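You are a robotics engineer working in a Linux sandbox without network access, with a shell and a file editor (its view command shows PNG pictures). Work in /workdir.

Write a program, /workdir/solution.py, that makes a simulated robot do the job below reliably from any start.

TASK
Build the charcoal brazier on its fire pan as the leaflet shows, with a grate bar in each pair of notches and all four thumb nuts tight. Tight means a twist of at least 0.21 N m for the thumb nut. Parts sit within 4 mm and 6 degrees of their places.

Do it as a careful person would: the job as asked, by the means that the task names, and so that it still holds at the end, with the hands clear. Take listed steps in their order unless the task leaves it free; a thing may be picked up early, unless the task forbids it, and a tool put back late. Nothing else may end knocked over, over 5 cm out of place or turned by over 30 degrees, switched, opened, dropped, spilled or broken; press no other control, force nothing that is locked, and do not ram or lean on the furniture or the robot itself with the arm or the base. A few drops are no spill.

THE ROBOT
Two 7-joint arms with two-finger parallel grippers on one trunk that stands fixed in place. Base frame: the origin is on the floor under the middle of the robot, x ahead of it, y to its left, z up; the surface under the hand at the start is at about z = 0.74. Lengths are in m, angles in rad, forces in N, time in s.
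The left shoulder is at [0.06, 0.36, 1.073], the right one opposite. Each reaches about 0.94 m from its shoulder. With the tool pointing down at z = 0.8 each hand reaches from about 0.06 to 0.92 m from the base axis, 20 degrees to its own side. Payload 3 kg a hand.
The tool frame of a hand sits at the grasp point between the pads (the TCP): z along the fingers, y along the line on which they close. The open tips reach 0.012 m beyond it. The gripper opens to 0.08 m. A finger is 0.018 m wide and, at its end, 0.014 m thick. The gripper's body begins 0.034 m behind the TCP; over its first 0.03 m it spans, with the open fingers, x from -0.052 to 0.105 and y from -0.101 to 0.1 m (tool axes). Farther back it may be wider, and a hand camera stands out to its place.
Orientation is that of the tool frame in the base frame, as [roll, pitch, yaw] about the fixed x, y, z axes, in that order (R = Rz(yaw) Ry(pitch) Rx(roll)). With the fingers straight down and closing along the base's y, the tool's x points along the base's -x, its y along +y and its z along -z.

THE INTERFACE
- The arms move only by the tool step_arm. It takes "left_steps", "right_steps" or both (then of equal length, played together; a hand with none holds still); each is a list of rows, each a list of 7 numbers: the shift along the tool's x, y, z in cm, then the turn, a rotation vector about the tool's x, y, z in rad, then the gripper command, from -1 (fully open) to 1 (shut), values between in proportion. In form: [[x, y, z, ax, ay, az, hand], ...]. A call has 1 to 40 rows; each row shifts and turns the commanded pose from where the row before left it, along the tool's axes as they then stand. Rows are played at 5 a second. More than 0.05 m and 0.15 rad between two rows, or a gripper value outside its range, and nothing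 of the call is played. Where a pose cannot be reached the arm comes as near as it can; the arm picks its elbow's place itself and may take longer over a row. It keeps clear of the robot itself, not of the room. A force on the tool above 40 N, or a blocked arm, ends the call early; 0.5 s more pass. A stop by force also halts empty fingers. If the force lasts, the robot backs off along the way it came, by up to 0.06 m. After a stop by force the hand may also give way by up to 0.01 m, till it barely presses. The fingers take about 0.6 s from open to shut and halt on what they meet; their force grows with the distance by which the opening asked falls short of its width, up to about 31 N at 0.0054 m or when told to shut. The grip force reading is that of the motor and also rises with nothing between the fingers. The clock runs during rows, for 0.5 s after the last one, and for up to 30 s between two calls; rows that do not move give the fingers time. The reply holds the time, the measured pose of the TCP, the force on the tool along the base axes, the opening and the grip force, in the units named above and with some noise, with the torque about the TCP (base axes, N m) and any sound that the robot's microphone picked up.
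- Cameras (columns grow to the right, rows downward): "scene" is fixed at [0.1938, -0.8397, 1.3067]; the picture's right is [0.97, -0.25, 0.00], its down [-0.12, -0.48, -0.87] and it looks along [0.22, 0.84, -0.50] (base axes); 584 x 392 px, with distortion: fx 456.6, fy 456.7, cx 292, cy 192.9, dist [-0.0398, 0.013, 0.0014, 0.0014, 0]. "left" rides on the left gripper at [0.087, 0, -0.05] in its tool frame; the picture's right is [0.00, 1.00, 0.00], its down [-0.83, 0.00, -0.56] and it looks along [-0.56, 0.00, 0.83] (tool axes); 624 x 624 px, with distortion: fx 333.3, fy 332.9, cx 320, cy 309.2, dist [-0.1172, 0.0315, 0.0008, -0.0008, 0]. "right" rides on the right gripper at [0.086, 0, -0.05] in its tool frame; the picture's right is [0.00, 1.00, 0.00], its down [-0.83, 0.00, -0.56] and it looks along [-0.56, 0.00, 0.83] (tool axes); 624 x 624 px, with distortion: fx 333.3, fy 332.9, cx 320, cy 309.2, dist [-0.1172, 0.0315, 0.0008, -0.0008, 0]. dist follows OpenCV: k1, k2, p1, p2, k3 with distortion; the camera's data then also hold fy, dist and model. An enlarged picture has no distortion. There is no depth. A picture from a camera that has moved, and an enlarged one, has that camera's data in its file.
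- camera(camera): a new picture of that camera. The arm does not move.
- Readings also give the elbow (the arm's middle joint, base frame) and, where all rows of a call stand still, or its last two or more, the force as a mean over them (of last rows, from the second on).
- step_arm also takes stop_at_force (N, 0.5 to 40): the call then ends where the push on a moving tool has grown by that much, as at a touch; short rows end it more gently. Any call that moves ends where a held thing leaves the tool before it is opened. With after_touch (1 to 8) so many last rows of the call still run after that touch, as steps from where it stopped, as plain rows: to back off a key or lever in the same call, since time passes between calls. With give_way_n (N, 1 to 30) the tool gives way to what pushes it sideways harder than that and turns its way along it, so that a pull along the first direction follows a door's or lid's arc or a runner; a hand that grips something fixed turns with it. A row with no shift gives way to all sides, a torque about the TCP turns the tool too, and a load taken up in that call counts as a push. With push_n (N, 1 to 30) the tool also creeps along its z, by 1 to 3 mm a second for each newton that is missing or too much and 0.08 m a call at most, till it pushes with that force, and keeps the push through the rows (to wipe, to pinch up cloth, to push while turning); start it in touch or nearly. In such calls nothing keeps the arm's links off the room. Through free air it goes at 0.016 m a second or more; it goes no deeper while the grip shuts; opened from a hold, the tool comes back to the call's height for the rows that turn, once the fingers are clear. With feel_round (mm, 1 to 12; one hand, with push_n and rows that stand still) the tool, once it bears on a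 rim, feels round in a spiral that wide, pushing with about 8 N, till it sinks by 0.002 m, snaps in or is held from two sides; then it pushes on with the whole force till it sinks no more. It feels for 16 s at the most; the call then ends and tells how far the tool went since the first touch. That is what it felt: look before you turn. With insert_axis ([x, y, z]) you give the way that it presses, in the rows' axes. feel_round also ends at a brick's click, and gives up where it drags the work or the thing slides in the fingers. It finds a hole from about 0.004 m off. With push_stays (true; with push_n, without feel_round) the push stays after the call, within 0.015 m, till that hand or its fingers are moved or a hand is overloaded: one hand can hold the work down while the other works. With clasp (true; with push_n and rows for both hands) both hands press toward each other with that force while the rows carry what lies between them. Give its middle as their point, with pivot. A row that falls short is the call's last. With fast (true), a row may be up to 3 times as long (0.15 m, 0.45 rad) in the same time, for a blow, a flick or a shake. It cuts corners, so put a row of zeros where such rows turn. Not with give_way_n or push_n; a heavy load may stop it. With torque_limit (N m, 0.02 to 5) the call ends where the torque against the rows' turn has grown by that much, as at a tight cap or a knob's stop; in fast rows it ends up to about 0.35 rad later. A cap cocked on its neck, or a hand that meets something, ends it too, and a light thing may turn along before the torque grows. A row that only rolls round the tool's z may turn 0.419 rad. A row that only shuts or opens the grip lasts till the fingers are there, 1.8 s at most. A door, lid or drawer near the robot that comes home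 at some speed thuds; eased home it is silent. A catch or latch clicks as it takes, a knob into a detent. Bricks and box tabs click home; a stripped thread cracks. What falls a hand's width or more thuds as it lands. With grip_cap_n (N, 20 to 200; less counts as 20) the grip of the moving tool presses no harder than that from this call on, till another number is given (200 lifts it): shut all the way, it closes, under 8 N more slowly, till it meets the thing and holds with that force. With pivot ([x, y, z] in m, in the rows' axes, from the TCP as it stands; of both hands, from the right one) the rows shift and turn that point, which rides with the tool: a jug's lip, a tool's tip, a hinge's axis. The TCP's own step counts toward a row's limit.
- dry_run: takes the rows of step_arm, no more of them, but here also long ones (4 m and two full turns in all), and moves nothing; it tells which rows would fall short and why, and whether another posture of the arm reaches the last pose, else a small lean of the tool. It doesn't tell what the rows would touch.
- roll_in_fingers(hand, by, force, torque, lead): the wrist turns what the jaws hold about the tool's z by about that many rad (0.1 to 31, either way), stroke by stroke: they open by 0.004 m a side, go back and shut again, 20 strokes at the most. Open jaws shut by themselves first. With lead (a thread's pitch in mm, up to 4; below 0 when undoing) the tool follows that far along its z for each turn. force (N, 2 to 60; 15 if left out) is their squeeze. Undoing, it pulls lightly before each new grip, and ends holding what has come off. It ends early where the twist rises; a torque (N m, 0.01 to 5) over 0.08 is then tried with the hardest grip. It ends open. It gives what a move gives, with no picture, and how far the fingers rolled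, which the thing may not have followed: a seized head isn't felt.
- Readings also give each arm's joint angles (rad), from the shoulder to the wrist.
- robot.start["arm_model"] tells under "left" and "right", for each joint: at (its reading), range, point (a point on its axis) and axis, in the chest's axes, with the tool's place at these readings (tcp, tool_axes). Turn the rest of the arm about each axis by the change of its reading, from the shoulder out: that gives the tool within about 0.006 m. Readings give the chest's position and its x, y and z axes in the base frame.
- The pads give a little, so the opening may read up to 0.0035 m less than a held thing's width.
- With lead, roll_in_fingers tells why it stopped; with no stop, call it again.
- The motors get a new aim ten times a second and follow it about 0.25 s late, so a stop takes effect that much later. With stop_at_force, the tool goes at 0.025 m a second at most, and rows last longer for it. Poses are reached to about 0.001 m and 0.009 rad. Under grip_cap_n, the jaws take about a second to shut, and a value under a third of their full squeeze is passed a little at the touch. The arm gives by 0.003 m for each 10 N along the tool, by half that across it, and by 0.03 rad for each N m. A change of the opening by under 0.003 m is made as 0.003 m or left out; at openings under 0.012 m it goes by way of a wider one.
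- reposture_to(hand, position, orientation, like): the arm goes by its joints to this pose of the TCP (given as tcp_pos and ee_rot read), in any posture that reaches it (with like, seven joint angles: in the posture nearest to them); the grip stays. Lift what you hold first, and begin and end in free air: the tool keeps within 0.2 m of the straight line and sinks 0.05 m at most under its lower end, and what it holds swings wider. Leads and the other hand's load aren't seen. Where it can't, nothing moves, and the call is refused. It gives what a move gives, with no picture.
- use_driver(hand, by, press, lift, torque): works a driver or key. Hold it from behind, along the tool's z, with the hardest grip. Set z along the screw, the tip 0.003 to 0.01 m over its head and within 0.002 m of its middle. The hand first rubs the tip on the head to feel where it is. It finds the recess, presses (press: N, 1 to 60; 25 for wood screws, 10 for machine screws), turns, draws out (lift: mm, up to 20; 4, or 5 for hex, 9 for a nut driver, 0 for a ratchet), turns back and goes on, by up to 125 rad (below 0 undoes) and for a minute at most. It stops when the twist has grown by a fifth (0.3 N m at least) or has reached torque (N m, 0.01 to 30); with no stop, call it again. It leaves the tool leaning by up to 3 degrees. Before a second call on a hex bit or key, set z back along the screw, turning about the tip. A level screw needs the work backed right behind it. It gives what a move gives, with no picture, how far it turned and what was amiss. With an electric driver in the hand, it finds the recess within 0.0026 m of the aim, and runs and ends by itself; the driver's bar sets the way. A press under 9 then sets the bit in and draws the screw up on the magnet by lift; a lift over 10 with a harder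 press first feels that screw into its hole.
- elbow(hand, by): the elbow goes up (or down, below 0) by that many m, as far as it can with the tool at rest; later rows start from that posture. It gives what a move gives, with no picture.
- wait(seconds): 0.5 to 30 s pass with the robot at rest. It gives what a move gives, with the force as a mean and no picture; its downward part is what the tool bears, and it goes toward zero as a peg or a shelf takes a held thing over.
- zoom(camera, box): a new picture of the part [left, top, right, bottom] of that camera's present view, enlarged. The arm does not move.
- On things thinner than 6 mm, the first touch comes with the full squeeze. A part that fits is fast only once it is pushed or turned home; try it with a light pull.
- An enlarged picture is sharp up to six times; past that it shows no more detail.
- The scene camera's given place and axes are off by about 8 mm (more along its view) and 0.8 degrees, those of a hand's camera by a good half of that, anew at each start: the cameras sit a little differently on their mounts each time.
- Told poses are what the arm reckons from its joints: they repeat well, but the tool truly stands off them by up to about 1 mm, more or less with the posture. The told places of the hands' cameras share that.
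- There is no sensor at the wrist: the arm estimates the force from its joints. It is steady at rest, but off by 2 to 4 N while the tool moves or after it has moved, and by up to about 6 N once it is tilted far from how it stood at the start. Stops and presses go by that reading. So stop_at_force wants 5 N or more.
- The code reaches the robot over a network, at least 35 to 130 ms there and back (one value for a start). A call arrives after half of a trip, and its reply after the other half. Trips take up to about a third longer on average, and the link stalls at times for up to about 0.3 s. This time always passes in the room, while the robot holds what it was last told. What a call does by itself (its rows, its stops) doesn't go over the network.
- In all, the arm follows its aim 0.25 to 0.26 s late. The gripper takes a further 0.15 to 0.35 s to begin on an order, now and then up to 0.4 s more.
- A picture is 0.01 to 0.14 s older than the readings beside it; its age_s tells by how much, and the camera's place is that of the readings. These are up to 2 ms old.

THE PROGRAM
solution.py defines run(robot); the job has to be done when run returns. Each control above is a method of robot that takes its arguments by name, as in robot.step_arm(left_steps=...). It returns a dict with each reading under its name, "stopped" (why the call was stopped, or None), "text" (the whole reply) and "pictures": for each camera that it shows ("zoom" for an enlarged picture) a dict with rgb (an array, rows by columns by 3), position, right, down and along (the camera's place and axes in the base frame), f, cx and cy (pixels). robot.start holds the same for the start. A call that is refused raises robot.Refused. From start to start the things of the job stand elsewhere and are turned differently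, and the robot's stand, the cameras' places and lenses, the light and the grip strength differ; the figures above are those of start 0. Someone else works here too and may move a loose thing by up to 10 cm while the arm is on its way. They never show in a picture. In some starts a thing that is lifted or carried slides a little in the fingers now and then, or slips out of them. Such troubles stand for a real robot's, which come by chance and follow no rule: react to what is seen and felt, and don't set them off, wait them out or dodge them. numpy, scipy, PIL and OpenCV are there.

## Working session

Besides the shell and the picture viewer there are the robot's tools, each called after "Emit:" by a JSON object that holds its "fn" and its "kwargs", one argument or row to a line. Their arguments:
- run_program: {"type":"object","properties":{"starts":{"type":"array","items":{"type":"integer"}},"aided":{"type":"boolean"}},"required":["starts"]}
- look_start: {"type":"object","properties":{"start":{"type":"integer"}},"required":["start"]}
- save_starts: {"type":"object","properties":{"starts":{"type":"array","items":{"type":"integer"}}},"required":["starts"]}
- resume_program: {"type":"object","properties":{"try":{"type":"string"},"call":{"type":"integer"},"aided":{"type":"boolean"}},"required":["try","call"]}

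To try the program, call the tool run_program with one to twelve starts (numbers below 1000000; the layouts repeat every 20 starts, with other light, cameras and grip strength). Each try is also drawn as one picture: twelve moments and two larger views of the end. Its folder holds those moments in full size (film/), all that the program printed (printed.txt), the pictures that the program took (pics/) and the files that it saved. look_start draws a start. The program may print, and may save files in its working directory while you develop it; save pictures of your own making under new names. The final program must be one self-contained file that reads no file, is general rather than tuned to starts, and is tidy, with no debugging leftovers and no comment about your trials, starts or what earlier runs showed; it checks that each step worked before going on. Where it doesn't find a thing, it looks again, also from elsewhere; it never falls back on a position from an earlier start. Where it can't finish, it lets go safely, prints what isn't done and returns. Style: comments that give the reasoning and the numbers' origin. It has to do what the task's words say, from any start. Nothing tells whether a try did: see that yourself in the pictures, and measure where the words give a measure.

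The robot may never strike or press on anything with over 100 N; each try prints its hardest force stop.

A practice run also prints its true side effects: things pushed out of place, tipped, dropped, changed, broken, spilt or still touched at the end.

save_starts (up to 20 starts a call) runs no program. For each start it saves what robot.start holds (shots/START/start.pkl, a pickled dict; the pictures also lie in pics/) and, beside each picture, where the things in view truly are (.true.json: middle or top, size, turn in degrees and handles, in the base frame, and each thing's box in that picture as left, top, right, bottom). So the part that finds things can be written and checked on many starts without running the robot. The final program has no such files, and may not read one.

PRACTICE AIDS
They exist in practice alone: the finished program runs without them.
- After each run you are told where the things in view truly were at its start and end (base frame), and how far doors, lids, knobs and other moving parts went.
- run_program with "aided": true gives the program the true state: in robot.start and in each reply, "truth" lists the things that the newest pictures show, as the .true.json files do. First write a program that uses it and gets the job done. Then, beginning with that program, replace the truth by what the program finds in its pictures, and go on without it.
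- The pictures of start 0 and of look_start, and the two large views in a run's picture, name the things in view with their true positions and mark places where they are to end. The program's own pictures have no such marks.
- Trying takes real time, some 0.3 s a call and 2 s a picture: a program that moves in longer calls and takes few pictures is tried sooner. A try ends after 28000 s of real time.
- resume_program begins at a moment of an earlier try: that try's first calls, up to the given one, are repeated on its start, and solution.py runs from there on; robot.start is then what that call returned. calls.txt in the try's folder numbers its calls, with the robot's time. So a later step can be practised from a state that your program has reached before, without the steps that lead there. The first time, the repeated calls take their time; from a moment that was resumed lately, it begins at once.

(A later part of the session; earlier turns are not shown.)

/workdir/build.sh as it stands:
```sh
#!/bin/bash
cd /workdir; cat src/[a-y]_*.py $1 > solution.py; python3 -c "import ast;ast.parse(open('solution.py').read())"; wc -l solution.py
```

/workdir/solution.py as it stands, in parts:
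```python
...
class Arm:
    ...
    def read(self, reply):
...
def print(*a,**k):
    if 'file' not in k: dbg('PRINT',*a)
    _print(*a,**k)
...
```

```bash
cd /workdir && ./build.sh "" && awk 'length>130{print FILENAME": "FNR}' solution.py; python3 - <<'E'
import ast,re,collections
s=open('/workdir/solution.py').read(); t=ast.parse(s)
names=collections.Counter(re.findall(r'\w+',s))
for n in ast.walk(t):
    if isinstance(n,(ast.FunctionDef,ast.ClassDef)) and names[n.name]<2: print('unused def',n.name)
    if isinstance(n,ast.Name) and isinstance(n.ctx,ast.Store) and names[n.id]<2: print('unused',n.id)
    if isinstance(n,ast.Attribute) and isinstance(n.ctx,ast.Store) and names[n.attr]<2: print('unused attr',n.attr)
for f in ast.walk(t):
    if isinstance(f,ast.FunctionDef):
        st={n.id for n in ast.walk(f) if isinstance(n,ast.Name) and isinstance(n.ctx,ast.Store)}|{a.arg for a in f.args.args}
        ld={n.id for n in ast.walk(f) if isinstance(n,ast.Name) and isinstance(n.ctx,ast.Load)}
        u=st-ld-{'_','self'}
        if u: print(f.name,'unused locals',u)
import builtins
allst={n.id for n in ast.walk(t) if isinstance(n,ast.Name) and isinstance(n.ctx,ast.Store)}|{n.name for n in ast.walk(t) if isinstance(n,(ast.FunctionDef,ast.ClassDef,ast.ExceptHandler))}|{a.arg for a in ast.walk(t) if isinstance(a,ast.arg)}|set(dir(builtins))
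print({n.id for n in ast.walk(t) if isinstance(n,ast.Name)}-allst)
E
sed -n 1,470p src/f_build.py
```

```text
1962 solution.py
withdraw unused locals {'again'}
{'itertools', 'least_squares', 'Rotation', 'copy', 'cv2', 'np'}


# ---------------------------------------------------------------- building

class Handling:
    """How a kind of part is taken and set, in mm: its width between the fingers, the grasp point's
    place along and above its middle, and how far above its seat it first meets the brazier."""

    def __init__(self, width, along, above, entry):
        self.width, self.entry, self.opening = width * MM, entry * MM, (width + 12) * MM
        self.grasp = pose(along * MM, 0, above * MM)

    def holds(self, opening):
        """The pads give, so on the part the opening reads up to 3.5 mm less than its width."""
        return max(self.width - 4 * MM, MM / 2) < opening < self.width + 2 * MM


# Posts and plates are taken 5 mm under their tops, so that the hand stays above the stud tips;
# flat parts with the fingertips some 3 mm above the table, where they would jam. Long parts are taken
# so far off their middle that one end lies under the camera, which can then tell where they sit in the fingers.
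HANDLING = {POST: Handling(26, 0, 40, 114), WIND: Handling(2.5, -18, 38, 90), SIDE: Handling(2.5, 2, 38, 90),
            BAR: Handling(10, -35, 7, 14), RAIL: Handling(26, -14, 10.5, 24), NUT: Handling(27.5, 0, 8, 16),
            FALLEN: Handling(26, 0, 3, 0), UPTURNED: Handling(27.5, 0, 8, 16)}
# How far off its middle a part can be carried: from about 0.15 N m on, its weight swings it down in the fingers.
LEVER = {BAR: 55 * MM, RAIL: 38 * MM, FALLEN: 30 * MM}
# Leaning 42 degrees toward one end of a fallen post, the hand clears the table both now and when the post stands.
LEANING = pose(30 * MM, 0, 5.5 * MM, 0, 0.74)
BESIDE = 1.7 * STUD_XY[3]  # this far from the pan's middle a part hangs some 50 mm outside its rim
THREAD = 9 * MM  # a nut drops onto its stud till it stands this high above the rail
NUT_TOP = TABLE_Z + PLACES[-1].at[2] + NUT.half[2]  # when it is tight
PITCH = 1.25 * MM  # of an M8 thread
TWIST = 0.3  # N m; the task's 0.21 and the 0.09 by which the wrist's reading scatters
TRIES = 12  # for each step


def dip(tilt):
    """How much lower the corner of a fingertip comes when the hand is tilted, with 2 mm of width to spare."""
    return (12 * (np.cos(tilt) - 1) + 11 * abs(np.sin(tilt))) * MM


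def rough_grasps(shape):
    """Grasps that will do to move a part about, the surest first. Tilted further, the hand would
    meet the part or the table."""
    spots = np.array([0, 0.5, -0.5, 1, -1]) * LEVER[shape] if shape in LEVER else [0]
    return [turn @ pose(along, 0, HANDLING[shape].grasp[2, 3] + dip(tilt), 0, tilt)
            for along in spots for tilt in (0, 0.3, -0.2, 0.55) for turn in turns(shape)]


def presses(shape):
    """The ways to set the fingertips on a lying part so as to drag it, the surest first: (opening, the hand's pose on
    the part, the steps that the part can make). Pressed in its middle it slides any way; pressed near one end it
    trails, or swings about the other. Fingertips that stand apart keep it from turning; tilted, they bear on their edges."""
    length, top, step = shape.half[0], shape.boxes[0][1, 2], 15 * MM
    moves = {0: [pose(x, y) for x, y in itertools.product((0, step, -step), repeat=2)]}
    for end in (length, -length) if shape.period else ():
        moves[0.8 * end] = [pose(np.copysign(step, end))] + [pose(-end) @ pose(yaw=side * step / end / 2) @ pose(end)
                                                             for side in (1, -1)]
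    slants = ((0, 0), (0.3, 0), (-0.3, 0), (0.55, 0), (-0.45, 0), (0, 0.25), (0, -0.25), (0, 0.45), (0, -0.45))
    for (tilt, lean), spot, quarters in itertools.product(slants, moves, (1, 3, 0, 2)):
        opening = max((length - abs(spot)) / 3 if quarters % 2 and not lean else 0, 4 * MM)
        edge = pose(9 * MM * np.sign(tilt), -16 * MM * np.sign(lean), -12 * MM)
        yield opening, pose(spot, 0, top, quarters * np.pi / 2, tilt, lean) @ inv(edge), moves[spot]


def cell(T):
    """A pose on the table, rounded to 8 mm and 0.05 rad."""
    return tuple(np.round([T[0, 3] / 0.008, T[1, 3] / 0.008, yaw_of(T) / 0.05]))


def spread(start, steps, free):
    """The paths from a pose by such steps over free poses, the shortest first; up to some 0.3 m of them."""
    paths, seen = [[start]], {cell(start)}
    for path in itertools.islice(paths, 400):
        yield path
        for T in [path[-1] @ step for step in steps]:
            if cell(T) not in seen and free(T):
                paths.append(path + [T])
            seen.add(cell(T))


def righted(T):
    """The pose of a plate in its slot, with its lean taken out."""
    return pose(*(T @ PLATE_FOOT)[:3, 3], yaw_of(T)) @ inv(PLATE_FOOT)


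def misplacement(part, place):
    """Distance and angle of a part from its place."""
    turn = yaw_of(inv(place.T) @ part.T)
    spare = turn - wrap(turn, part.shape.period) if part.shape.period else turn
    return apart(place.T @ pose(yaw=spare), part.T)


def sits_well(part, place):
    """The task allows 4 mm and 6 degrees; the rest is left for the measurement's error."""
    if part is None:
        return False
    distance, angle = misplacement(part, place)
    return distance < 3 * MM and angle < np.radians(4)


class Builder:
    def __init__(self, robot):
        self.robot = robot
        self.arms = [Arm(robot, "left"), Arm(robot, "right")]
        self.arm = self.arms[1]  # the one at work
        self.bench = Bench()
        self.pan_for = {}  # each arm has its own idea of the pan's place, up to 2 mm from the other's
        self.origin = None  # where the part in hand was taken from
        self.slid = np.zeros(3)  # how far the brazier has been moved on purpose
        self.glances = itertools.cycle((0, 0.5, -0.5))  # the hand's yaw, another for each survey

    # ------------------------------------------------------------ getting about

    def use(self, arm):
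        """Put an arm to work; the other waits at its side. A working arm's elbow drifts round to
        where it costs reach, so it is set right once the upper arm has rolled by 1 rad."""
        if arm is not self.arm:
            self.arm.park()
        if arm is not self.arm or abs(arm.joints[2]) > 1:
            self.arm = arm
            arm.unwind()
        if arm in self.pan_for:
            self.bench.pan.T = self.pan_for[arm]

    def route(self, *stops):
        """Up, across and down: above all parts, wherever they may stand, and 20 mm clear of the leaflet."""
        arm, obstacles = self.arm, cloud(self.bench.things())
        boxes = hand_boxes(arm.opening)
        if arm.held:
            skin = cloud([arm.held])
            boxes.append(np.array([skin.min(axis=0), skin.max(axis=0)]))
        corners = np.vstack([list(itertools.product(*bounds.T)) for bounds in boxes])
        depth = -min((corners @ T[2, :3]).min() for T in stops)
        for height in np.r_[np.arange(LOW + depth, CRUISE, 0.02), CRUISE]:
            level = [shift(T, [0, 0, max(0, height - T[2, 3])]) for T in stops]
            if all(room(boxes, T, obstacles) > 0.02 for A, B in zip(level, level[1:]) for T in arm.between(A, B, 0.03)):
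                break
        return level + [stops[-1]]

    def detours(self, target):
        """Ways that take the held part round the brazier rather than over it, as poses to go by; the best first."""
        arm, pan = self.arm, self.bench.pan
        start, end = (np.r_[apply(T, arm.held.at)[:2], TABLE_Z] for T in (arm.T, target))

        def cost(way):
            # A stretch over the pan counts tenfold; one in front of it, along the table's edge, fourfold.
            legs = [np.linspace(a, b, 40) for a, b in zip((start, *way), (*way, end))]
            weights = [np.select([pan.distance(leg) < 0.01, leg[:, 0] < pan.at[0] - 0.12], [10, 4], 1).mean() for leg in legs]
            return sum(0.02 + np.linalg.norm(leg[-1] - leg[0]) * weight for leg, weight in zip(legs, weights))

        corners = apply(pan.T, np.c_[np.sign(STUD_XY) * BESIDE, np.zeros(4)])
        ways = sorted((way for count in range(3) for way in itertools.permutations(corners, count)), key=cost)
        return [[shift(target, corner - end) for corner in way] for way in itertools.takewhile(len, ways[:6])]

    def plan(self, *targets):
        """A way that the arm can go through these poses, if need be by the middle of its reach; None if there is none."""
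        arm, stops = self.arm, (self.arm.T, *targets)
        # Bars and nuts are what could fall in between the walls, out of the hand's reach.
        detours = self.detours(targets[0]) if arm.held and arm.held.shape.kind in (BAR, NUT) else []
        for via in detours + [[], [pose(0.5, arm.sign * 0.2, 1.0, -arm.sign * 0.8)]]:
            path = [T for start, target in zip(stops, targets) for T in self.route(start, *via, target)]
            if arm.reaches(*path):
                return path
        return None

    def visit(self, target):
        """Go there if the arm can; returns whether it did."""
        path = self.plan(target)
        if path:
            self.arm.move(*path)
        return bool(path)

    def travel(self, target):
        """Go there; if there is no way from this posture, by way of the home posture."""
        if not self.visit(target):
            self.arm.unwind()
            if not self.visit(target):
                raise Trouble(f"the {self.arm.side} arm finds no way to where it is needed")

    def can_visit(self, arm, *spots):
        obstacles = cloud(self.bench.things())
        if self.bench.doubt(arm, spots[0]) > 2 or any(arm.wrist_room(T, obstacles) < 5 * MM for T in spots):
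            return False
        self.use(arm)
        return bool(self.plan(*spots))

    # ------------------------------------------------------------ looking round

    def find_pan(self):
        for x, y in ((0.45, 0.08), (0.5, -0.05), (0.5, 0.2)):
            if self.visit(viewpoint((x, y, TABLE_Z), 0.48, tilt=0.2)) and self.bench.find_pan([self.arm.look()]):
                self.pan_for = {}
                return
        raise Trouble("the fire pan was not found")

    def sight_stud(self, view, index, reach):
        """An enlarged picture of a stud's tip and the tip's pixel in it, or None."""
        stud = studs_of(self.bench.pan)[index]
        if not view.shows(stud.at):
            return None
        close = self.arm.zoom(view, stud.at, 0.02)
        T, mark = fit([close], STUD, stud.T, [reach, reach, 0, 0, 0, 0], self.bench.brazier()[5:], step=0.4 * MM)
        return (close, index, close.project(T[:3, 3])) if mark > 0.4 else None

    def calibrate(self):
        """Look at the stud tips from far and near and with the hand turned all ways."""
        arm, pan, sightings = self.arm, self.bench.pan, []
        arm.errors = np.zeros(14)
        quarter = -arm.sign * np.pi / 2
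        stations = [(None, yaw * quarter, tilt) for yaw, tilt in ((0, 0.35), (1, 0.35), (2, 0.35), (1, -0.1), (0, -0.1))]
        stations += [(index, yaw * quarter, 0) for index, yaw in ((0, 0), (1, 1), (3, 2), (2, 1))]
        for index, yaw, tilt in stations:
            if index is None:
                station = viewpoint(pan.at + [0, 0, STUD_TOP], 0.27, yaw, tilt)
            else:
                station = viewpoint(studs_of(pan)[index].at, 0.14, yaw, tilt, up=0.05)
            if arm.radius(station) < 0.32 or not arm.reaches(station):
                continue
            arm.move(station)
            view = arm.look()
            # The camera's given place may be 16 mm off at this range until two stations have corrected it.
            seen = [self.sight_stud(view, i, 16 * MM if len(sightings) < 8 else 8 * MM)
                    for i in (range(4) if index is None else [index])]
            sightings += filter(None, seen)
            if sightings:
                misfit = calibrate(arm, pan, sightings)
        if len(sightings) < 12 or np.median(misfit) > 0.6 * MM:
            raise Trouble(f"the {arm.side} camera could not be calibrated")
        self.pan_for[arm] = pan.T

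    def overview(self, yaw):
        """Four steep pictures that cover the arm's half of the table."""
        arm = self.arm
        arm.asked = OPEN
        return [arm.look() for x, y in ((0.66, 0.15), (0.43, 0.15), (0.43, 0.45), (0.66, 0.45))
                if self.visit(pose(x, 0.06 + arm.sign * y, CRUISE, yaw, 0.33))]

    def prepare(self, again):
        """Find the pan, calibrate both cameras on it and find the parts."""
        if again:
            self.free_hand()
        self.use(self.arms[0])
        self.find_pan()
        views, yaw = [], next(self.glances)
        for arm in self.arms:
            self.use(arm)
            self.calibrate()
            views += self.overview(yaw)
        self.bench.update(views)

    def survey(self):
        views, yaw = [], next(self.glances)
        for arm in sorted(self.arms, key=lambda arm: arm is not self.arm):
            self.use(arm)
            views += self.overview(yaw)
        self.bench.update(views)

    def measure_pan(self, yaw=0.0):
        """The pan is loose, so its studs are sighted anew before each part goes in."""
        arm, pan = self.arm, self.bench.pan
        self.travel(viewpoint(pan.at + [0, 0, STUD_TOP], 0.27, yaw, up=0.28))
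        view = arm.look()
        for reach in (4 * MM, 14 * MM):
            sightings = list(filter(None, (self.sight_stud(view, index, reach) for index in range(4))))
            T, agreeing = place_pan(pan, sightings) if sightings else (pan.T, 0)
            if agreeing >= 3:
                pan.T = self.pan_for[arm] = T
                return
        raise Trouble("the fire pan is no longer where it was")

    def close_views(self, part):
        """Enlarged pictures of a part from two of its corners, since a plate seen along its length
        tells little of its ends and its height."""
        arm, shape, views, sides = self.arm, part.shape, [], []
        stations = [(viewpoint(part.at + [0, 0, shape.half[2]], 0.15 + 0.6 * shape.half[0],
                               yaw_of(part.T) + (side + 0.5) * np.pi / 2, tilt), side, tilt)
                    for side in range(4) for tilt in (0, 0.3)]
        arm.asked = OPEN
        for station, side, _ in sorted(stations, key=lambda entry: arm.strain(entry[0]) + entry[2]):
            if len(views) < 2 and side not in sides and room(hand_boxes(OPEN), station, cloud(self.bench.things())) > 0.02:
                if self.visit(station):
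                    views.append(arm.zoom(arm.look(), apply(part.T, shape.edges[:, :3]), 0.015))
                    sides.append(side)
        return views

    def locate_plate(self, plate):
        """Measure a plate in the rack. It can slide along its slot, and lean in it by 0.1 rad to either side."""
        shape, screens = plate.shape, self.bench.things(but=plate)
        for _ in range(2):
            views, foot = self.close_views(plate), righted(plate.T) @ PLATE_FOOT
            T, _ = max((fit(views, shape, foot @ pose(lean=lean) @ inv(PLATE_FOOT), [0.05, 0.012, 0, 0, 0, 0.06], screens, foot)
                        for lean in (0, 0.1, -0.1)), key=lambda match: match[1])
            T, mark = fit(views, shape, T, [MM, 2 * MM, 0, 0.05, 0, 0.01], screens, T @ pose(z=shape.half[2]))
            # Far from where it was expected, a match may be a chance one, and an end may lie outside the pictures.
            near = apart(T, plate.T)[0] < 15 * MM
            if mark < (shape.seen if near else 0.38):
                raise Trouble(f"the {shape.name} is no longer where it was")
            plate.T = T
            if near:
                break

    def relocate(self, part, reach):
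        """Measure a resting part again from where the hand stands, and see which way up a nut lies."""
        shape, view = part.shape, self.arm.look()
        if shape.half[0] < 0.05:
            view = self.arm.zoom(view, apply(part.T, shape.edges[:, :3]), reach)
        # From above, a plate's ends do not show.
        freedom = [reach * (shape not in PLATES), reach, 0, 0, 0, min(0.15, reach / shape.half[0]) if shape.period else 0]
        screens, about = self.bench.things(but=part), pose(*part.at, yaw_of(part.T))
        T, mark, shape = max(((*fit([view], option, part.T, freedom, screens, about), option)
                              for option in (LYING_NUTS if shape in LYING_NUTS else (shape,))), key=lambda match: match[1])
        if mark < shape.seen:
            raise Trouble(f"the {part.shape.name} is no longer where it was")
        part.shape, part.T = shape, T

    def measure_held(self):
        """Find out where the part sits in the fingers; returns whether a long one seems to have slid."""
        arm, held, shape = self.arm, self.arm.held, self.arm.held.shape
        view = arm.look()
        expected = pose(held.at[0], 0, held.at[2])
        if shape.end is None:
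            spots = [apply(expected, shape.edges[:, :3])]
        else:
            top = held.at[2] + shape.half[2]
            spots = [apply(expected, shape.end[:, :3]), [[-0.03, 0, top], [0.06, 0, top]]]
        views = [arm.zoom(view, apply(view.hand, points), 8 * MM) for points in spots]
        # A wide search meets more chance matches, so it has to be clearly the better one.
        narrow, wide = (fit_held(views, shape, expected, slide) for slide in (2 * MM, 8 * MM))
        T, mark = wide if wide[1] > narrow[1] + 0.12 else narrow
        if mark < 0.3:
            raise Trouble(f"the {shape.name} sits askew in the fingers")
        slid = False
        if shape.end is not None:
            # The camera judges the near end's height to about 1.2 mm, and a plate's far worse. So a part counts
            # as level, as it was taken, unless it is flat and that end has clearly moved. Lengthwise the
            # camera is about as sure as the place where the part was taken, so a small difference is split.
            along, _, up = (apply(T, shape.end[:, :3]) - apply(expected, shape.end[:, :3])).mean(axis=0)
            slid = abs(up) > (7 if shape in PLATES else 4) * MM
            if shape in PLATES or not slid:
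                along -= np.clip(along / 2, -1.5 * MM, 1.5 * MM)
                T = pose(expected[0, 3] + along, T[1, 3], expected[2, 3], yaw_of(T))
        held.T = T
        return slid

    def inspect(self, place):
        """The part that lies at or near a place, in the pan's frame, or None."""
        shape, goal = place.shape, self.bench.pan.T @ place.T
        views = self.close_views(Thing(shape, goal))
        screens = [thing for thing in self.bench.brazier() if apart(thing.T, goal)[0] > 5 * MM]
        if not views:
            raise Trouble(f"the {shape.name}'s place cannot be looked at")
        turn = min(0.8, 4 * MM / shape.half[0] + (shape is POST)) if shape.period else 0
        fits = [fit(views, shape, goal, [2 * MM, 2 * MM, 2 * MM, 0, 0, turn], screens, step=0.7 * MM)]
        # A part that did not go home stands higher, a long one with one end or with both.
        slope = 12 * MM / shape.half[0] if shape.end is not None else 0
        fits.append(fit(views, shape, shift(goal, [0, 0, 8 * MM]), [4 * MM, 3 * MM, 8 * MM, 0, slope, turn / 2],
                        screens, step=0.7 * MM))
        T, mark = max(fits, key=lambda pair: pair[1])
        T[2, 3] = max(T[2, 3], goal[2, 3])  # nothing can lie lower than its place
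        return Thing(shape, inv(self.bench.pan.T) @ T) if mark > 0.4 else None

    # ------------------------------------------------------------ taking and setting

    def take(self, part, grasp):
        arm, how = self.arm, HANDLING[part.shape]
        self.bench.misses.append((arm, part.T @ grasp, part.at))
        if part.shape in PLATES:
            self.locate_plate(part)
        arm.asked = how.opening
        self.travel(shift(part.T @ grasp, [0, 0, 0.13]))
        self.relocate(part, 8 * MM)
        arm.move(shift(part.T @ grasp, [0, 0, 0.035]), stride=5 * MM, stop_at_force=10)
        self.relocate(part, 3 * MM)
        arm.approach(arm.levelled(part.T @ grasp), [0.025, 0])
        arm.grip(0)
        if not how.holds(arm.opening):
            arm.grip(how.opening)
            raise Trouble(f"the {part.shape.name} did not come between the fingers")
        arm.held, arm.gripped = Thing(part.shape, inv(arm.T) @ part.T), arm.opening
        self.bench.misses.pop()
        if part in self.bench.loose:
            self.bench.loose.remove(part)
            self.origin = righted(part.T) if part.shape in PLATES else part.T
            arm.rise(0.025, stride=0.01)
        else:
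            arm.rise(how.entry + 0.01, stride=5 * MM)

    def lower(self, seat, entry, start=None):
        """Lower the hand to a seat, slowly where the part enters and where it lands; without a start
        from approach, straight down. Returns how far above the seat it came to rest."""
        arm, rows, last = self.arm, [], start
        if start is None:
            last, seat = arm.T, shift(arm.T, [0, 0, seat[2, 3] - arm.T[2, 3]])
        for height, stride in ((entry - 20 * MM, 1.5 * MM), (5 * MM, 4 * MM), (-3 * MM, 1.5 * MM)):
            target = shift(seat, [0, 0, max(height, -3 * MM)])
            if target[2, 3] < last[2, 3]:
                rows += arm.rows([target], stride, start=last)
                last = target
        arm.play(rows, stop_at_force=7)
        return arm.T[2, 3] - seat[2, 3]

    def feel_home(self, seat, short, near):
        """A bore leaves 0.5 mm of play, so where it has caught on its stud, short of its seat, the hand feels
        round; not near the seat, though, where that would only drag the pan. Returns whether it got there."""
        for _ in range(3):
            if short > near:
                self.arm.play(self.arm.still(5), push_n=8, feel_round=2)
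                short = self.lower(seat, 0)
        return short <= near

    def thread_on(self, seat, entry):
        """Bring a post or a nut down over its stud."""
        start = self.arm.approach(seat, entry + np.array([28, 19, 11, 4]) * MM)
        return self.feel_home(seat, self.lower(seat, entry, start), min(6 * MM, entry / 2))

    def probe(self, seat, entry, sag):
        """Lead a long part in by small steps, since 5 N under one end would pivot it in the fingers
        and only readings at rest are that fine. Returns 0 if it went in, else the way along the hand
        (1 or -1) that leads off the end where it landed."""
        arm = self.arm
        last = arm.approach(seat, entry + sag + np.array([20, 13, 6]) * MM)
        force, torque = arm.force, arm.torque
        for height in np.arange(entry + sag + 4.5 * MM, max(entry - 15 * MM, 4 * MM), -1.5 * MM):
            target = shift(seat, [0, 0, height])
            arm.play(arm.rows([target], 0.01, start=last) + arm.still(2))
            last = target
            # The ends are some 0.11 m from the fingers. In free air the sum below scatters by up to 4 N.
            push, tipping = (arm.force - force) @ seat[:3, :3], (arm.torque - torque) @ seat[:3, 1] / 0.11
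            if push[2] + abs(tipping) > 5.5:
                return 1 if push[0] + tipping > 0 else -1
        return 0

    def slot_in(self, seat, entry):
        """Bring a plate, bar or rail down into its seat. Their lead-ins catch an error of about 2 mm,
        so after a landing the next try lies that far to a side."""
        arm, way = self.arm, 0
        sag = 12 * MM if arm.held.shape in PLATES else 0  # of the 17 mm by which the fingers hold it, unseen
        for along, across in ((0, 0), (1, 0), (-1, 0), (0, 1), (0, -1), (2, 0)):
            aim = seat @ pose(way * along * 1.7 * MM, across * 1.3 * MM)
            landed = self.probe(aim, entry, sag)
            if not landed and arm.held.shape is RAIL:
                # The studs thicken below their threads, 8 mm above the rail's seat.
                return self.feel_home(aim, self.lower(aim, 0), 3 * MM)
            if not landed:
                # The force estimate of a moving arm may stop it for nothing, so it is given a second go.
                return any(self.lower(aim, 0) < sag + 5 * MM for _ in range(2))
            way = way or landed
            arm.rise(seat[2, 3] + entry + sag + 20 * MM - arm.T[2, 3], stride=5 * MM)
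        return False

    def release(self):
        arm = self.arm
        arm.held = None
        arm.grip(arm.opening + 10 * MM)
        arm.rise(0.06, stride=0.02)

    def set_down(self, T):
        """Set the held part on the table, or a plate back in the rack, by touch."""
        arm, shape = self.arm, self.arm.held.shape
        seat = T @ inv(arm.held.T)
        self.travel(shift(seat, [0, 0, 0.06]))
        # The rack's slots are 14 mm deep; a plate that lands beside its slot is tried a little to each side.
        for across in (0, 1.5, -1.5, 0) if shape in PLATES else (0,):
            aim = seat @ pose(0, across * MM)
            if self.lower(aim, 0.04, arm.approach(aim, [0.04])) < 8 * MM:
                break
        self.release()
        self.bench.loose.append(Thing(shape, T))

    def grip_anew(self):
```

```bash
cd /workdir && sed -n 471,913p src/f_build.py; cat src/y_run.py
```

```text
        """Stand a plate that has slid or pivoted in the middle of the pan, which levels it, and grip it again as before."""
        arm, shape = self.arm, self.arm.held.shape
        spot = self.bench.pan.T @ pose(z=PAN_FLOOR + shape.half[2], yaw=np.pi / 2)
        seat = min((spot @ turn @ inv(arm.held.T) for turn in turns(shape)), key=arm.strain)
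        self.travel(shift(seat, [0, 0, 0.04]))
        self.lower(seat, 0.04)
        arm.play(arm.still(8), push_n=8)
        arm.grip(HANDLING[shape].opening)
        arm.approach(seat, [2 * MM, 0])
        arm.grip(0)
        arm.rise(0.025, stride=0.01)

    def set_in(self, goal):
        """Bring the held part to a pose in the pan's frame; it is still held afterwards."""
        arm, shape = self.arm, self.arm.held.shape
        rest = THREAD if shape is NUT else 0
        entry = HANDLING[shape].entry - rest
        insert = self.thread_on if shape in (POST, NUT) else self.slot_in
        for again in (False, True):
            if again:
                self.measure_pan(yaw_of(self.bench.pan.T @ goal))
            pan = self.bench.pan.T
            target = pan @ shift(goal, [0, 0, rest])
            hover = shift(target @ inv(arm.held.T), [0, 0, entry + 0.04])
            # A flat part is measured beside or behind the pan, since it stands out best against the table.
            x, y = goal[:2, 3]
            aside = pan[:3, :2] @ ((0, np.sign(y) * BESIDE[1] - y) if y else (BESIDE[0] - x, 0))
            if shape in (POST, *PLATES) or not self.visit(shift(hover, aside)):
                self.travel(hover)
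            if (self.measure_held() or again) and shape in PLATES:
                self.grip_anew()
                self.travel(hover)
                self.measure_held()
            seat = target @ inv(arm.held.T)
            if room(hand_boxes(arm.opening)[6:], seat, cloud(self.bench.brazier())) < MM:
                raise Trouble(f"the {shape.name} has slid too far in the fingers")
            self.travel(shift(seat, [0, 0, entry + 0.036]))
            if insert(seat, entry):
                return
            arm.rise(seat[2, 3] + entry + 0.01 - arm.T[2, 3], stride=5 * MM)
        raise Trouble(f"the {shape.name} does not go into its place")

    def reach_round(self, place, height):
        """Put the open fingers round a post or a nut that is on its stud, that far above its place.
        Returns whether there is room for that."""
        how = HANDLING[place.shape]
        # The room is judged a little higher, since the fingertips come close to a plate or a rail on purpose.
        raised = Thing(place.shape, shift(place.T, [0, 0, max(THREAD, height + 3 * MM)]))
        pan = self.bench.pan.T
        choice = self.choose([Thing(place.shape, pan @ raised.T)], raised)
        if not choice:
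            return False
        turn = pose(yaw=yaw_of(inv(pan @ place.T) @ choice[0].T))
        self.measure_pan()
        pick = self.bench.pan.T @ shift(place.T, [0, 0, height]) @ turn @ how.grasp
        self.arm.asked = how.opening + 4 * MM  # so that a twisted post fits in as well
        self.travel(shift(pick, [0, 0, 0.05]))
        self.arm.approach(self.arm.levelled(pick), [0.04, 0.03, 0])
        return True

    # ------------------------------------------------------------ the nuts

    def holds_fast(self, yaw):
        """Turn the nut between the fingers with the hardest grip, across that yaw. While it follows,
        the opening stays that of its flats. Once it takes some 0.4 N m, the fingers ride over its
        corners, and the opening swings by 0.25 mm each way every 30 degrees. It reads in steps of
        up to 0.4 mm, so what counts is that it does so twice running and in time."""
        arm, openings = self.arm, []
        arm.move(pose(*arm.T[:3, 3], yaw + 0.5))
        arm.grip(0)
        for _ in range(12):
            arm.play([[0, 0, 0, 0, 0, np.radians(5), 1]])
            openings.append(arm.opening)
        arm.grip(HANDLING[NUT].opening)
        first, second = np.fft.rfft(np.reshape(openings, (2, 6)))[:, 1] / 3
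        return (first * second.conjugate()).real > (0.16 * MM) ** 2

    def screw_down(self, height):
        """Run down the nut that is between the fingers, that high above the rail, and tighten it."""
        arm, arm.held = self.arm, None
        to_go = 2 * np.pi * (height + MM) / PITCH
        easy = yaw_of(arm.T)  # rolling may leave the wrist at the end of its range
        for _ in range(16):
            reply = arm.roll(np.clip(to_go, 4, 31), TWIST)
            to_go -= reply["fingers rolled"]
            # Rolling takes the hand down faster than the nut, and a fingertip that met the rail would drag the brazier.
            arm.rise(NUT_TOP + max(to_go * PITCH / (2 * np.pi) + 2 * MM, 4 * MM) - arm.told[2, 3])
            if arm.opening < HANDLING[NUT].width or to_go < -20:
                break
            if (reply["stopped"] or to_go < 4) and self.holds_fast(easy):
                return arm.rise(0.04, stride=0.02)
        raise Trouble("the thumb nut does not come tight")

    def turn_over(self):
        """Pass the held nut to the other hand, which takes it from the far side and so has it the other way up.
        The hands meet level and face to face, to one side of the brazier, with their fingers crossed."""
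        how, giver = HANDLING[NUT], self.arm
        taker = next(arm for arm in self.arms if arm is not giver)
        y = self.bench.pan.at[1] - np.copysign(0.25, self.bench.pan.at[1])
        for arm, back in ((giver, 0), (taker, 0.1)):
            grasp = pose(0.5, y, CRUISE, 0, arm.sign * np.pi / 4, -arm.sign * np.pi / 2) @ how.grasp
            arm.swing(grasp @ pose(z=back), [0.3, 0, 0.1, 2.4, 1.85, 1.3, (arm.sign - 1) * np.pi / 4])
        taker.grip(how.opening)
        # Far from the pan the calibration is no better than the told poses.
        taker.move(taker.T @ inv(taker.told) @ grasp, stride=0.01)
        taker.grip(0)
        if how.holds(taker.opening):
            taker.held, taker.gripped = Thing(NUT, inv(how.grasp)), taker.opening
            self.arm, giver.held = taker, None
        idle = taker if self.arm is giver else giver
        idle.grip(how.opening)
        idle.move(idle.T @ pose(z=0.1), stride=0.02)
        idle.park()
        self.arm.unwind()

    # ------------------------------------------------------------ choosing, and making room

    def ways(self, part, place, obstacles):
        """The ways to take a part with room for the hand and to set it in its place: (cost, arm, part,
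        its pose, the place in the pan's frame), the last two turned as suits the wrist."""
        how, pan, found = HANDLING[part.shape], self.bench.pan.T, []
        # Folded up close to its foot, an arm has no room to swing the hand round a nut.
        swing = 1.3 if place.shape is NUT else 1
        for arm in self.arms:
            goal = min((place.T @ turn for turn in turns(part.shape)), key=lambda T: arm.strain(pan @ T @ how.grasp))
            for turn in turns(part.shape):
                pick = part.T @ turn @ how.grasp
                strain = max(arm.strain(pick), swing * arm.strain(pan @ goal @ how.grasp))
                gap = room(hand_boxes(how.opening), pick, obstacles) if strain < 1 else 0
                if gap > 2.5 * MM:
                    cost = strain + 3 * MM / gap + 0.15 * (arm is not self.arm) + 0.15 * self.bench.doubt(arm, pick)
                    found.append((cost, arm, part, part.T @ turn, goal))
        return found

    def choose(self, parts, place):
        """The easiest of these parts and its goal, with the arm for it at work; or None."""
        grasp = HANDLING[place.shape].grasp
        ways = [way for part in parts for way in self.ways(part, place, self.bench.obstacles(part))]
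        # A part that was dropped onto other things is in their way, so it goes first.
        for _, arm, part, T, goal in sorted(ways, key=lambda way: way[0] - way[2].raised)[:12]:
            if self.can_visit(arm, T @ grasp, self.bench.pan.T @ goal @ grasp):
                part.T = T
                return part, goal
        return None

    def free_spots(self, part, grasp, stance, suits):
        """Poses on the table, the nearest and easiest first, where the arm can put a part and that suit."""
        arm, half = self.arm, part.shape.half
        # All but a post will still lie there when the walls are up.
        obstacles = cloud(self.bench.things(but=part, finished=part.shape.kind is not POST))
        spots = [pose(x, y, TABLE_Z, yaw) @ stance for x in np.arange(0.31, 0.72, 0.03)
                 for y in np.arange(*self.bench.ground[:, 1], 0.03) for yaw in np.arange(8) * np.pi / 4]
        for T in sorted(spots, key=lambda T: arm.strain(T @ grasp) + apart(T, part.T)[0]):
            if (arm.strain(T @ grasp) < 0.9 and self.bench.bears(Thing(part.shape, T))
                    and room([np.array([-half, half])], T, obstacles) > 25 * MM
                    and room(hand_boxes(HANDLING[part.shape].opening), T @ grasp, obstacles) > 8 * MM
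                    and arm.wrist_room(T @ grasp, obstacles) > 8 * MM and suits(T, obstacles)):
                yield T

    def shunt(self, part, grasps, stance, suits):
        """Move a part by one of the grasps to a spot that suits, where it is to rest as stance says
        (its pose at the origin). Returns whether there was a way."""
        obstacles, boxes = self.bench.obstacles(part), hand_boxes(HANDLING[part.shape].opening)
        if part.raised:  # a shallower hold keeps the fingertips off what it lies on
            grasps = grasps + [pose(z=4 * MM) @ grasp for grasp in grasps]
        grasps = [grasp for grasp in grasps if room(boxes, part.T @ grasp, obstacles) > 4 * MM]
        ways = []
        for arm in sorted(self.arms, key=lambda arm: arm.strain(part.T)):
            folds = [(arm.fold(part.T @ grasp), arm, grasp) for grasp in grasps if arm.strain(part.T @ grasp) < 1.15]
            ways += sorted(folds, key=lambda way: way[0])[:16]
        for _, arm, grasp in sorted(ways, key=lambda way: way[0]):
            if self.can_visit(arm, part.T @ grasp):
                for spot in itertools.islice(self.free_spots(part, grasp, stance, suits), 8):
                    if self.can_visit(arm, part.T @ grasp, spot @ grasp):
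                        self.take(part, grasp)
                        self.set_down(spot)
                        return True
        return False

    def handy(self, part, place, obstacles):
        return any(way[0] < 1.2 for way in self.ways(part, place, obstacles))

    def bring_out(self, part, place):
        """Move a part that is cramped, or out of the fitting arm's reach, to a better spot."""
        return self.shunt(part, rough_grasps(part.shape), pose(z=part.shape.half[2]),
                          lambda T, obstacles: self.handy(Thing(part.shape, T), place, obstacles))

    def stand_up(self, fallen, place):
        """Stand a fallen post on either end; where the leaning hand has no room, lay it down elsewhere first."""
        for turn in turns(FALLEN):
            fallen.T = fallen.T @ turn
            if self.shunt(fallen, [LEANING], pose(z=POST.half[2]) @ inv(TOPPLED),
                          lambda T, obstacles: self.handy(Thing(POST, T @ TOPPLED), place, obstacles)):
                self.bench.loose[-1] = Thing(POST, self.bench.loose[-1].T @ TOPPLED)
                return True
        leanings = [turn @ LEANING for turn in turns(FALLEN)]
        return self.shunt(fallen, rough_grasps(FALLEN), pose(z=FALLEN.half[2]),
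                          lambda T, obstacles: self.has_room(Thing(FALLEN, T), leanings, obstacles, 8 * MM, 0.7))

    def has_room(self, part, grasps, obstacles, gap, strain=1):
        """Whether one of these grasps leaves the hand that gap, and an arm reaches it with that strain."""
        boxes = hand_boxes(HANDLING[part.shape].opening)
        return any(room(boxes, T, obstacles) > gap and any(arm.strain(T) < strain and arm.wrist_room(T, obstacles) > gap
                                                           for arm in self.arms) for T in part.T @ np.array(grasps))

    def drag(self, part):
        """Where a part lies hard by another or right at an arm's foot, the hand cannot get across it.
        Drag it to where it can; returns whether there was a way."""
        shape, obstacles, judged = part.shape, self.bench.obstacles(part), {}
        gap = min(4 * MM, room(shape.boxes, part.T, obstacles) - MM)

        def graspable(T):
            if cell(T) not in judged:
                judged[cell(T)] = self.has_room(Thing(shape, T), rough_grasps(shape), obstacles, 8 * MM, 0.85)
            return judged[cell(T)]

        ways = [(arm, press, opening, steps) for opening, press, steps in presses(shape)
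                for arm in sorted(self.arms, key=lambda arm: arm.strain(part.T @ press))]
        for arm, press, opening, steps in sorted(ways, key=lambda way: way[0].fold(part.T @ way[1])):
            def free(T, arm=arm, opening=opening, press=press):
                return (arm.strain(T @ press) < 1.3 and arm.wrist_room(T @ press, obstacles) > 5 * MM
                        and room(hand_boxes(opening), T @ press, obstacles) > 3 * MM
                        and room(shape.boxes, T, obstacles) > gap and self.bench.bears(Thing(shape, T)))

            paths = spread(part.T, steps, free) if free(part.T) else []
            path = next((path for path in paths if len(path) > 2 and graspable(path[-1])), None)
            if path and self.can_visit(arm, path[0] @ press, path[-1] @ press):
                self.stroke(part, opening, [T @ press for T in path])
                return True
        return False

    def topple(self, wheel):
        """Push over a nut that stands on its rim, by its upper third and if possible toward its collar,
        so that it ends upright. Returns whether there was a way."""
        obstacles, boxes = self.bench.obstacles(wheel), hand_boxes(4 * MM)
        ways = []
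        for way, slant, tilt, turn in itertools.product((0, np.pi), (0, 0.5, -0.5), (0, 0.3, -0.3), turns(NUT)):
            push, hand = wheel.T @ pose(yaw=way + slant), pose(yaw=yaw_of(self.bench.pan.T)) @ turn @ pose(tilt=tilt)
            # The shut fingertips stand out from the hand's axis by 9 to 18 mm.
            path = [shift(hand, apply(push, [x, 0, 21 * MM + dip(tilt)])) for x in (38 * MM, -2 * MM)]
            gap = min(room(NUT.boxes, push @ pose(-10 * MM), obstacles), *(room(boxes, T, obstacles) for T in path))
            if gap > 2.5 * MM:
                cost = way / 10 + abs(slant) + abs(tilt) + 3 * MM / gap
                ways += [(cost + arm.strain(path[0]), arm, path) for arm in self.arms if arm.strain(path[0]) < 1.15]
        for _, arm, path in sorted(ways, key=lambda way: way[0])[:24]:
            if self.can_visit(arm, *path):
                self.stroke(wheel, 4 * MM, path)
                return True
        return False

    def stroke(self, part, opening, path):
        """Lead the fingertips along a path of poses, 4.5 mm lower, and see what that has done to the part."""
        arm, before = self.arm, part.T
        self.bench.misses.append((arm, path[0], part.at))
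        arm.asked = max(opening, 30 * MM)
        self.travel(shift(path[0], [0, 0, 0.1]))
        self.relocate(part, 8 * MM)
        # The arm gives by 3 mm for each 10 N, and under 15 N the pads take a part along.
        path = [arm.levelled(shift(part.T @ inv(before) @ T, [0, 0, -4.5 * MM])) for T in path]
        arm.asked = opening
        # A stroke that is cut short still helps; the survey tells how much.
        arm.play(arm.rows(path, 4 * MM, start=arm.approach(path[0], [0.03, 8 * MM])), stop_at_force=32)
        arm.rise(0.05, stride=0.02)
        self.survey()

    def slide_brazier(self, part):
        """The last resort for a part that lies hard by the walls: slide the brazier away from it, by the middle
        of a wall or a rail. It stays within the 5 cm that a thing may be moved. Returns whether there was a way."""
        bench, pan = self.bench, self.bench.pan
        at = apply(inv(pan.T), part.at)[:2]
        outside = np.abs(at) - PAN.half[:2]
        axis = outside.argmax()
        way = -0.04 * np.sign(at[axis]) * pan.T[:3, axis]
        others = [thing for thing in (*bench.loose, bench.rack, bench.leaflet) if thing and thing is not part]
        if (not -0.02 < outside[axis] < 0.08 or np.linalg.norm(self.slid + way) > 0.045
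                or room(PAN.boxes, shift(pan.T, way), cloud(others)) < 5 * MM):
            return False
        handles = [built for built in bench.built if built.shape in (RAIL, *PLATES) and abs(built.at[axis]) > 0.05]
        for handle, arm, turn in itertools.product(handles, self.arms, turns(RAIL)):
            how = HANDLING[handle.shape]
            hold = handle.T @ turn @ pose(z=how.grasp[2, 3])
            if (room(hand_boxes(how.opening), hold, cloud(bench.built)) > MM and arm.strain(pan.T @ hold) < 0.85
                    and self.can_visit(arm, pan.T @ hold, shift(pan.T @ hold, way))):
                self.measure_pan()
                arm.asked = how.opening
                self.travel(shift(pan.T @ hold, [0, 0, 0.05]))
                arm.approach(arm.levelled(pan.T @ hold), [0.03, 0])
                arm.grip(0)
                self.slid = self.slid + way
                arm.move(shift(arm.T, way), stride=2 * MM)
                self.release()
                pan.T, self.pan_for = shift(pan.T, way), {}
                self.recover()
                # A wall that is pushed sideways twists the posts at its ends.
                for place in PLACES[:4]:
                    self.square(place)
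                return True
        return False

    def make_room(self):
        """Move away what the finished walls would keep the hand from."""
        now, then = cloud(self.bench.fixtures()), cloud(self.bench.fixtures(finished=True))
        later = [part for part in self.bench.loose if part.shape in (BAR, RAIL, *LYING_NUTS) and self.bench.misses_at(part) < 3]
        for part in later:
            plain = [turn @ HANDLING[part.shape].grasp for turn in turns(part.shape)]
            if any(self.has_room(part, grasps, now, gap) and not self.has_room(part, grasps, then, gap)
                   for grasps in (plain, rough_grasps(part.shape)) for gap in (3 * MM, 6 * MM)):
                self.bring_out(part, next(place for place in PLACES if place.shape is part.shape.kind))

    def pick_for(self, place):
        """Choose a loose part for a place, after moving one to where it can be taken if need be."""
        for _ in range(5):
            alike = [part for part in self.bench.loose if part.shape.kind is place.shape]
            alike.sort(key=lambda part: not part.raised)
            parts = [part for part in alike if part.shape not in (FALLEN, WHEEL)]
            parts = [part for part in parts if not self.bench.is_buried(part)] or parts
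            choice = self.choose(parts, place)
            if choice:
                return choice
            fallen = [part for part in alike if part.shape is FALLEN]
            if place.shape in PLATES or not (
                    any(self.bring_out(part, place) for part in parts)
                    or any(self.stand_up(part, place) for part in fallen)
                    or any(self.topple(part) for part in alike if part.shape is WHEEL)
                    or any(self.drag(part) for part in alike if part.shape is not WHEEL)
                    or any(self.slide_brazier(part) for part in alike)):
                break
        self.bench.forgive()
        raise Trouble(f"no {place.shape.name} was found that can be taken")

    # ------------------------------------------------------------ the job

    def put_back(self):
        """Return the held part to where it came from or, if this arm cannot, to a free spot."""
        shape, grasp = self.arm.held.shape, inv(self.arm.held.T)
        spots = [self.origin @ turn for turn in turns(shape)]
        if shape not in PLATES:
            spots += itertools.islice(self.free_spots(Thing(shape, self.origin), grasp, pose(z=shape.half[2]),
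                                                      lambda T, obstacles: True), 4)
        obstacles, boxes = cloud(self.bench.things()), hand_boxes(HANDLING[shape].opening)
        spots = (T for T in spots if room(boxes, T @ grasp, obstacles) > 2 * MM and self.plan(T @ grasp))
        self.set_down(next(spots, self.origin))

    def free_hand(self):
        """Let go, draw the hand up out of the work and go home."""
        arm = self.arm
        if arm.held:
            self.put_back()
        if arm.asked == 0:
            arm.grip(arm.opening + 10 * MM)
        arm.rise(LOW + 0.07 - arm.T[2, 3], stride=0.01)
        arm.unwind()

    def recover(self):
        """Get the hand free and find out anew where everything is."""
        arm = self.arm
        self.free_hand()
        try:
            self.measure_pan()
        except Trouble:
            self.find_pan()
            self.measure_pan()
        self.survey()
        self.use(arm)

    def square(self, place):
        """Turn a post straight on its stud by shutting the fingers on it; returns whether there was room.
        The fingertips take only the top 3 mm of the 4 by which it stands above the plates."""
        reached = self.reach_round(place, 14 * MM)
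        if reached:
            self.arm.grip(0)
            self.release()
        return reached

    def square_posts(self):
        """Look at the posts, which plates and bars may have twisted as they went in, and set them right."""
        for place in PLACES[:4]:
            for _ in range(3):
                post = self.inspect(place)
                if not post or misplacement(post, place)[1] < np.radians(2.5) or not self.square(place):
                    break

    def fit_part(self, place, stray):
        """Set a part in its place: the stray one that lies there badly, else a loose one."""
        shape = place.shape
        # Loose posts may stand in the way of this, so it is tried again till the first wall goes up.
        if place in PLACES[:5] and not stray:
            self.make_room()
        if stray and shape is NUT:
            height = max(0, stray.at[2] - place.at[2])
            if not self.reach_round(place, height):
                raise Trouble("the thumb nut cannot be reached on its stud")
            return self.screw_down(height)
        choice = self.choose([Thing(shape, self.bench.pan.T @ stray.T)], place) if stray else self.pick_for(place)
        if not choice:
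            raise Trouble(f"the {shape.name} lies badly and cannot be taken again")
        part, goal = choice
        # The pan is measured with the hand turned as it will be, so that most of the arm's errors cancel.
        self.measure_pan(yaw_of(self.bench.pan.T @ goal))
        self.take(part, HANDLING[shape].grasp)
        if part.shape is UPTURNED:
            self.turn_over()
            raise Trouble("the thumb nut lay upside down")
        self.set_in(goal)
        return self.screw_down(THREAD) if shape is NUT else self.release()

    def build_in(self, place, again):
        found = None
        if again:
            self.recover()
            if place.shape in PLATES:
                self.square_posts()
            found = self.inspect(place)
        if found:
            # The survey may have taken the same part for a loose one.
            middle = apply(self.bench.pan.T, found.at)
            self.bench.loose = [part for part in self.bench.loose if np.linalg.norm(part.at - middle) > 0.02]
        # The first rail hides two of the posts and keeps the fingers off them.
        if place is PLACES[12] and not found:
            self.square_posts()
        # A nut may look right and yet not be tight.
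        if not sits_well(found, place) or place.shape is NUT:
            self.fit_part(place, found)
            found = self.inspect(place)
        if not sits_well(found, place):
            raise Trouble(f"the {place.shape.name} does not sit in its place")
        self.bench.note_built(found, self.origin)

    def withdraw(self, again):
        """Leave the table with empty hands."""
        self.free_hand()
        for arm in self.arms:
            arm.unwind()

    def persist(self, step, *arguments):
        """Do a step, and do it again after a mishap; returns whether it worked out."""
        for attempt in range(TRIES):
            try:
                step(*arguments, again=attempt > 0)
                return True
            except (Trouble, self.robot.Refused) as trouble:
                print(f"Setback: {trouble}.")
        return False


def run(robot):
    builder = Builder(robot)
    if builder.persist(builder.prepare):
        for place in PLACES:
            if not builder.persist(builder.build_in, place):
                break
    if not builder.persist(builder.withdraw):
        print("Not done: the hand could not be got clear of the table.")
    left = [place.shape.name for place in PLACES[len(builder.bench.built):]]
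    if left:
        print("Not done. Still to be built in:", ", ".join(f"{left.count(name)} x {name}" for name in dict.fromkeys(left)))
    else:
        print("The brazier is built and its four nuts are tight.")
```

```bash
cd /workdir && ./build.sh "" && cp solution.py tmp/final_046.py && grep -n -E "open\(|pickle|truth|dbg" solution.py; df -h /workdir | tail -1
```

```text
1962 solution.py
/dev/vda        252G   42G   40G  52% /
```

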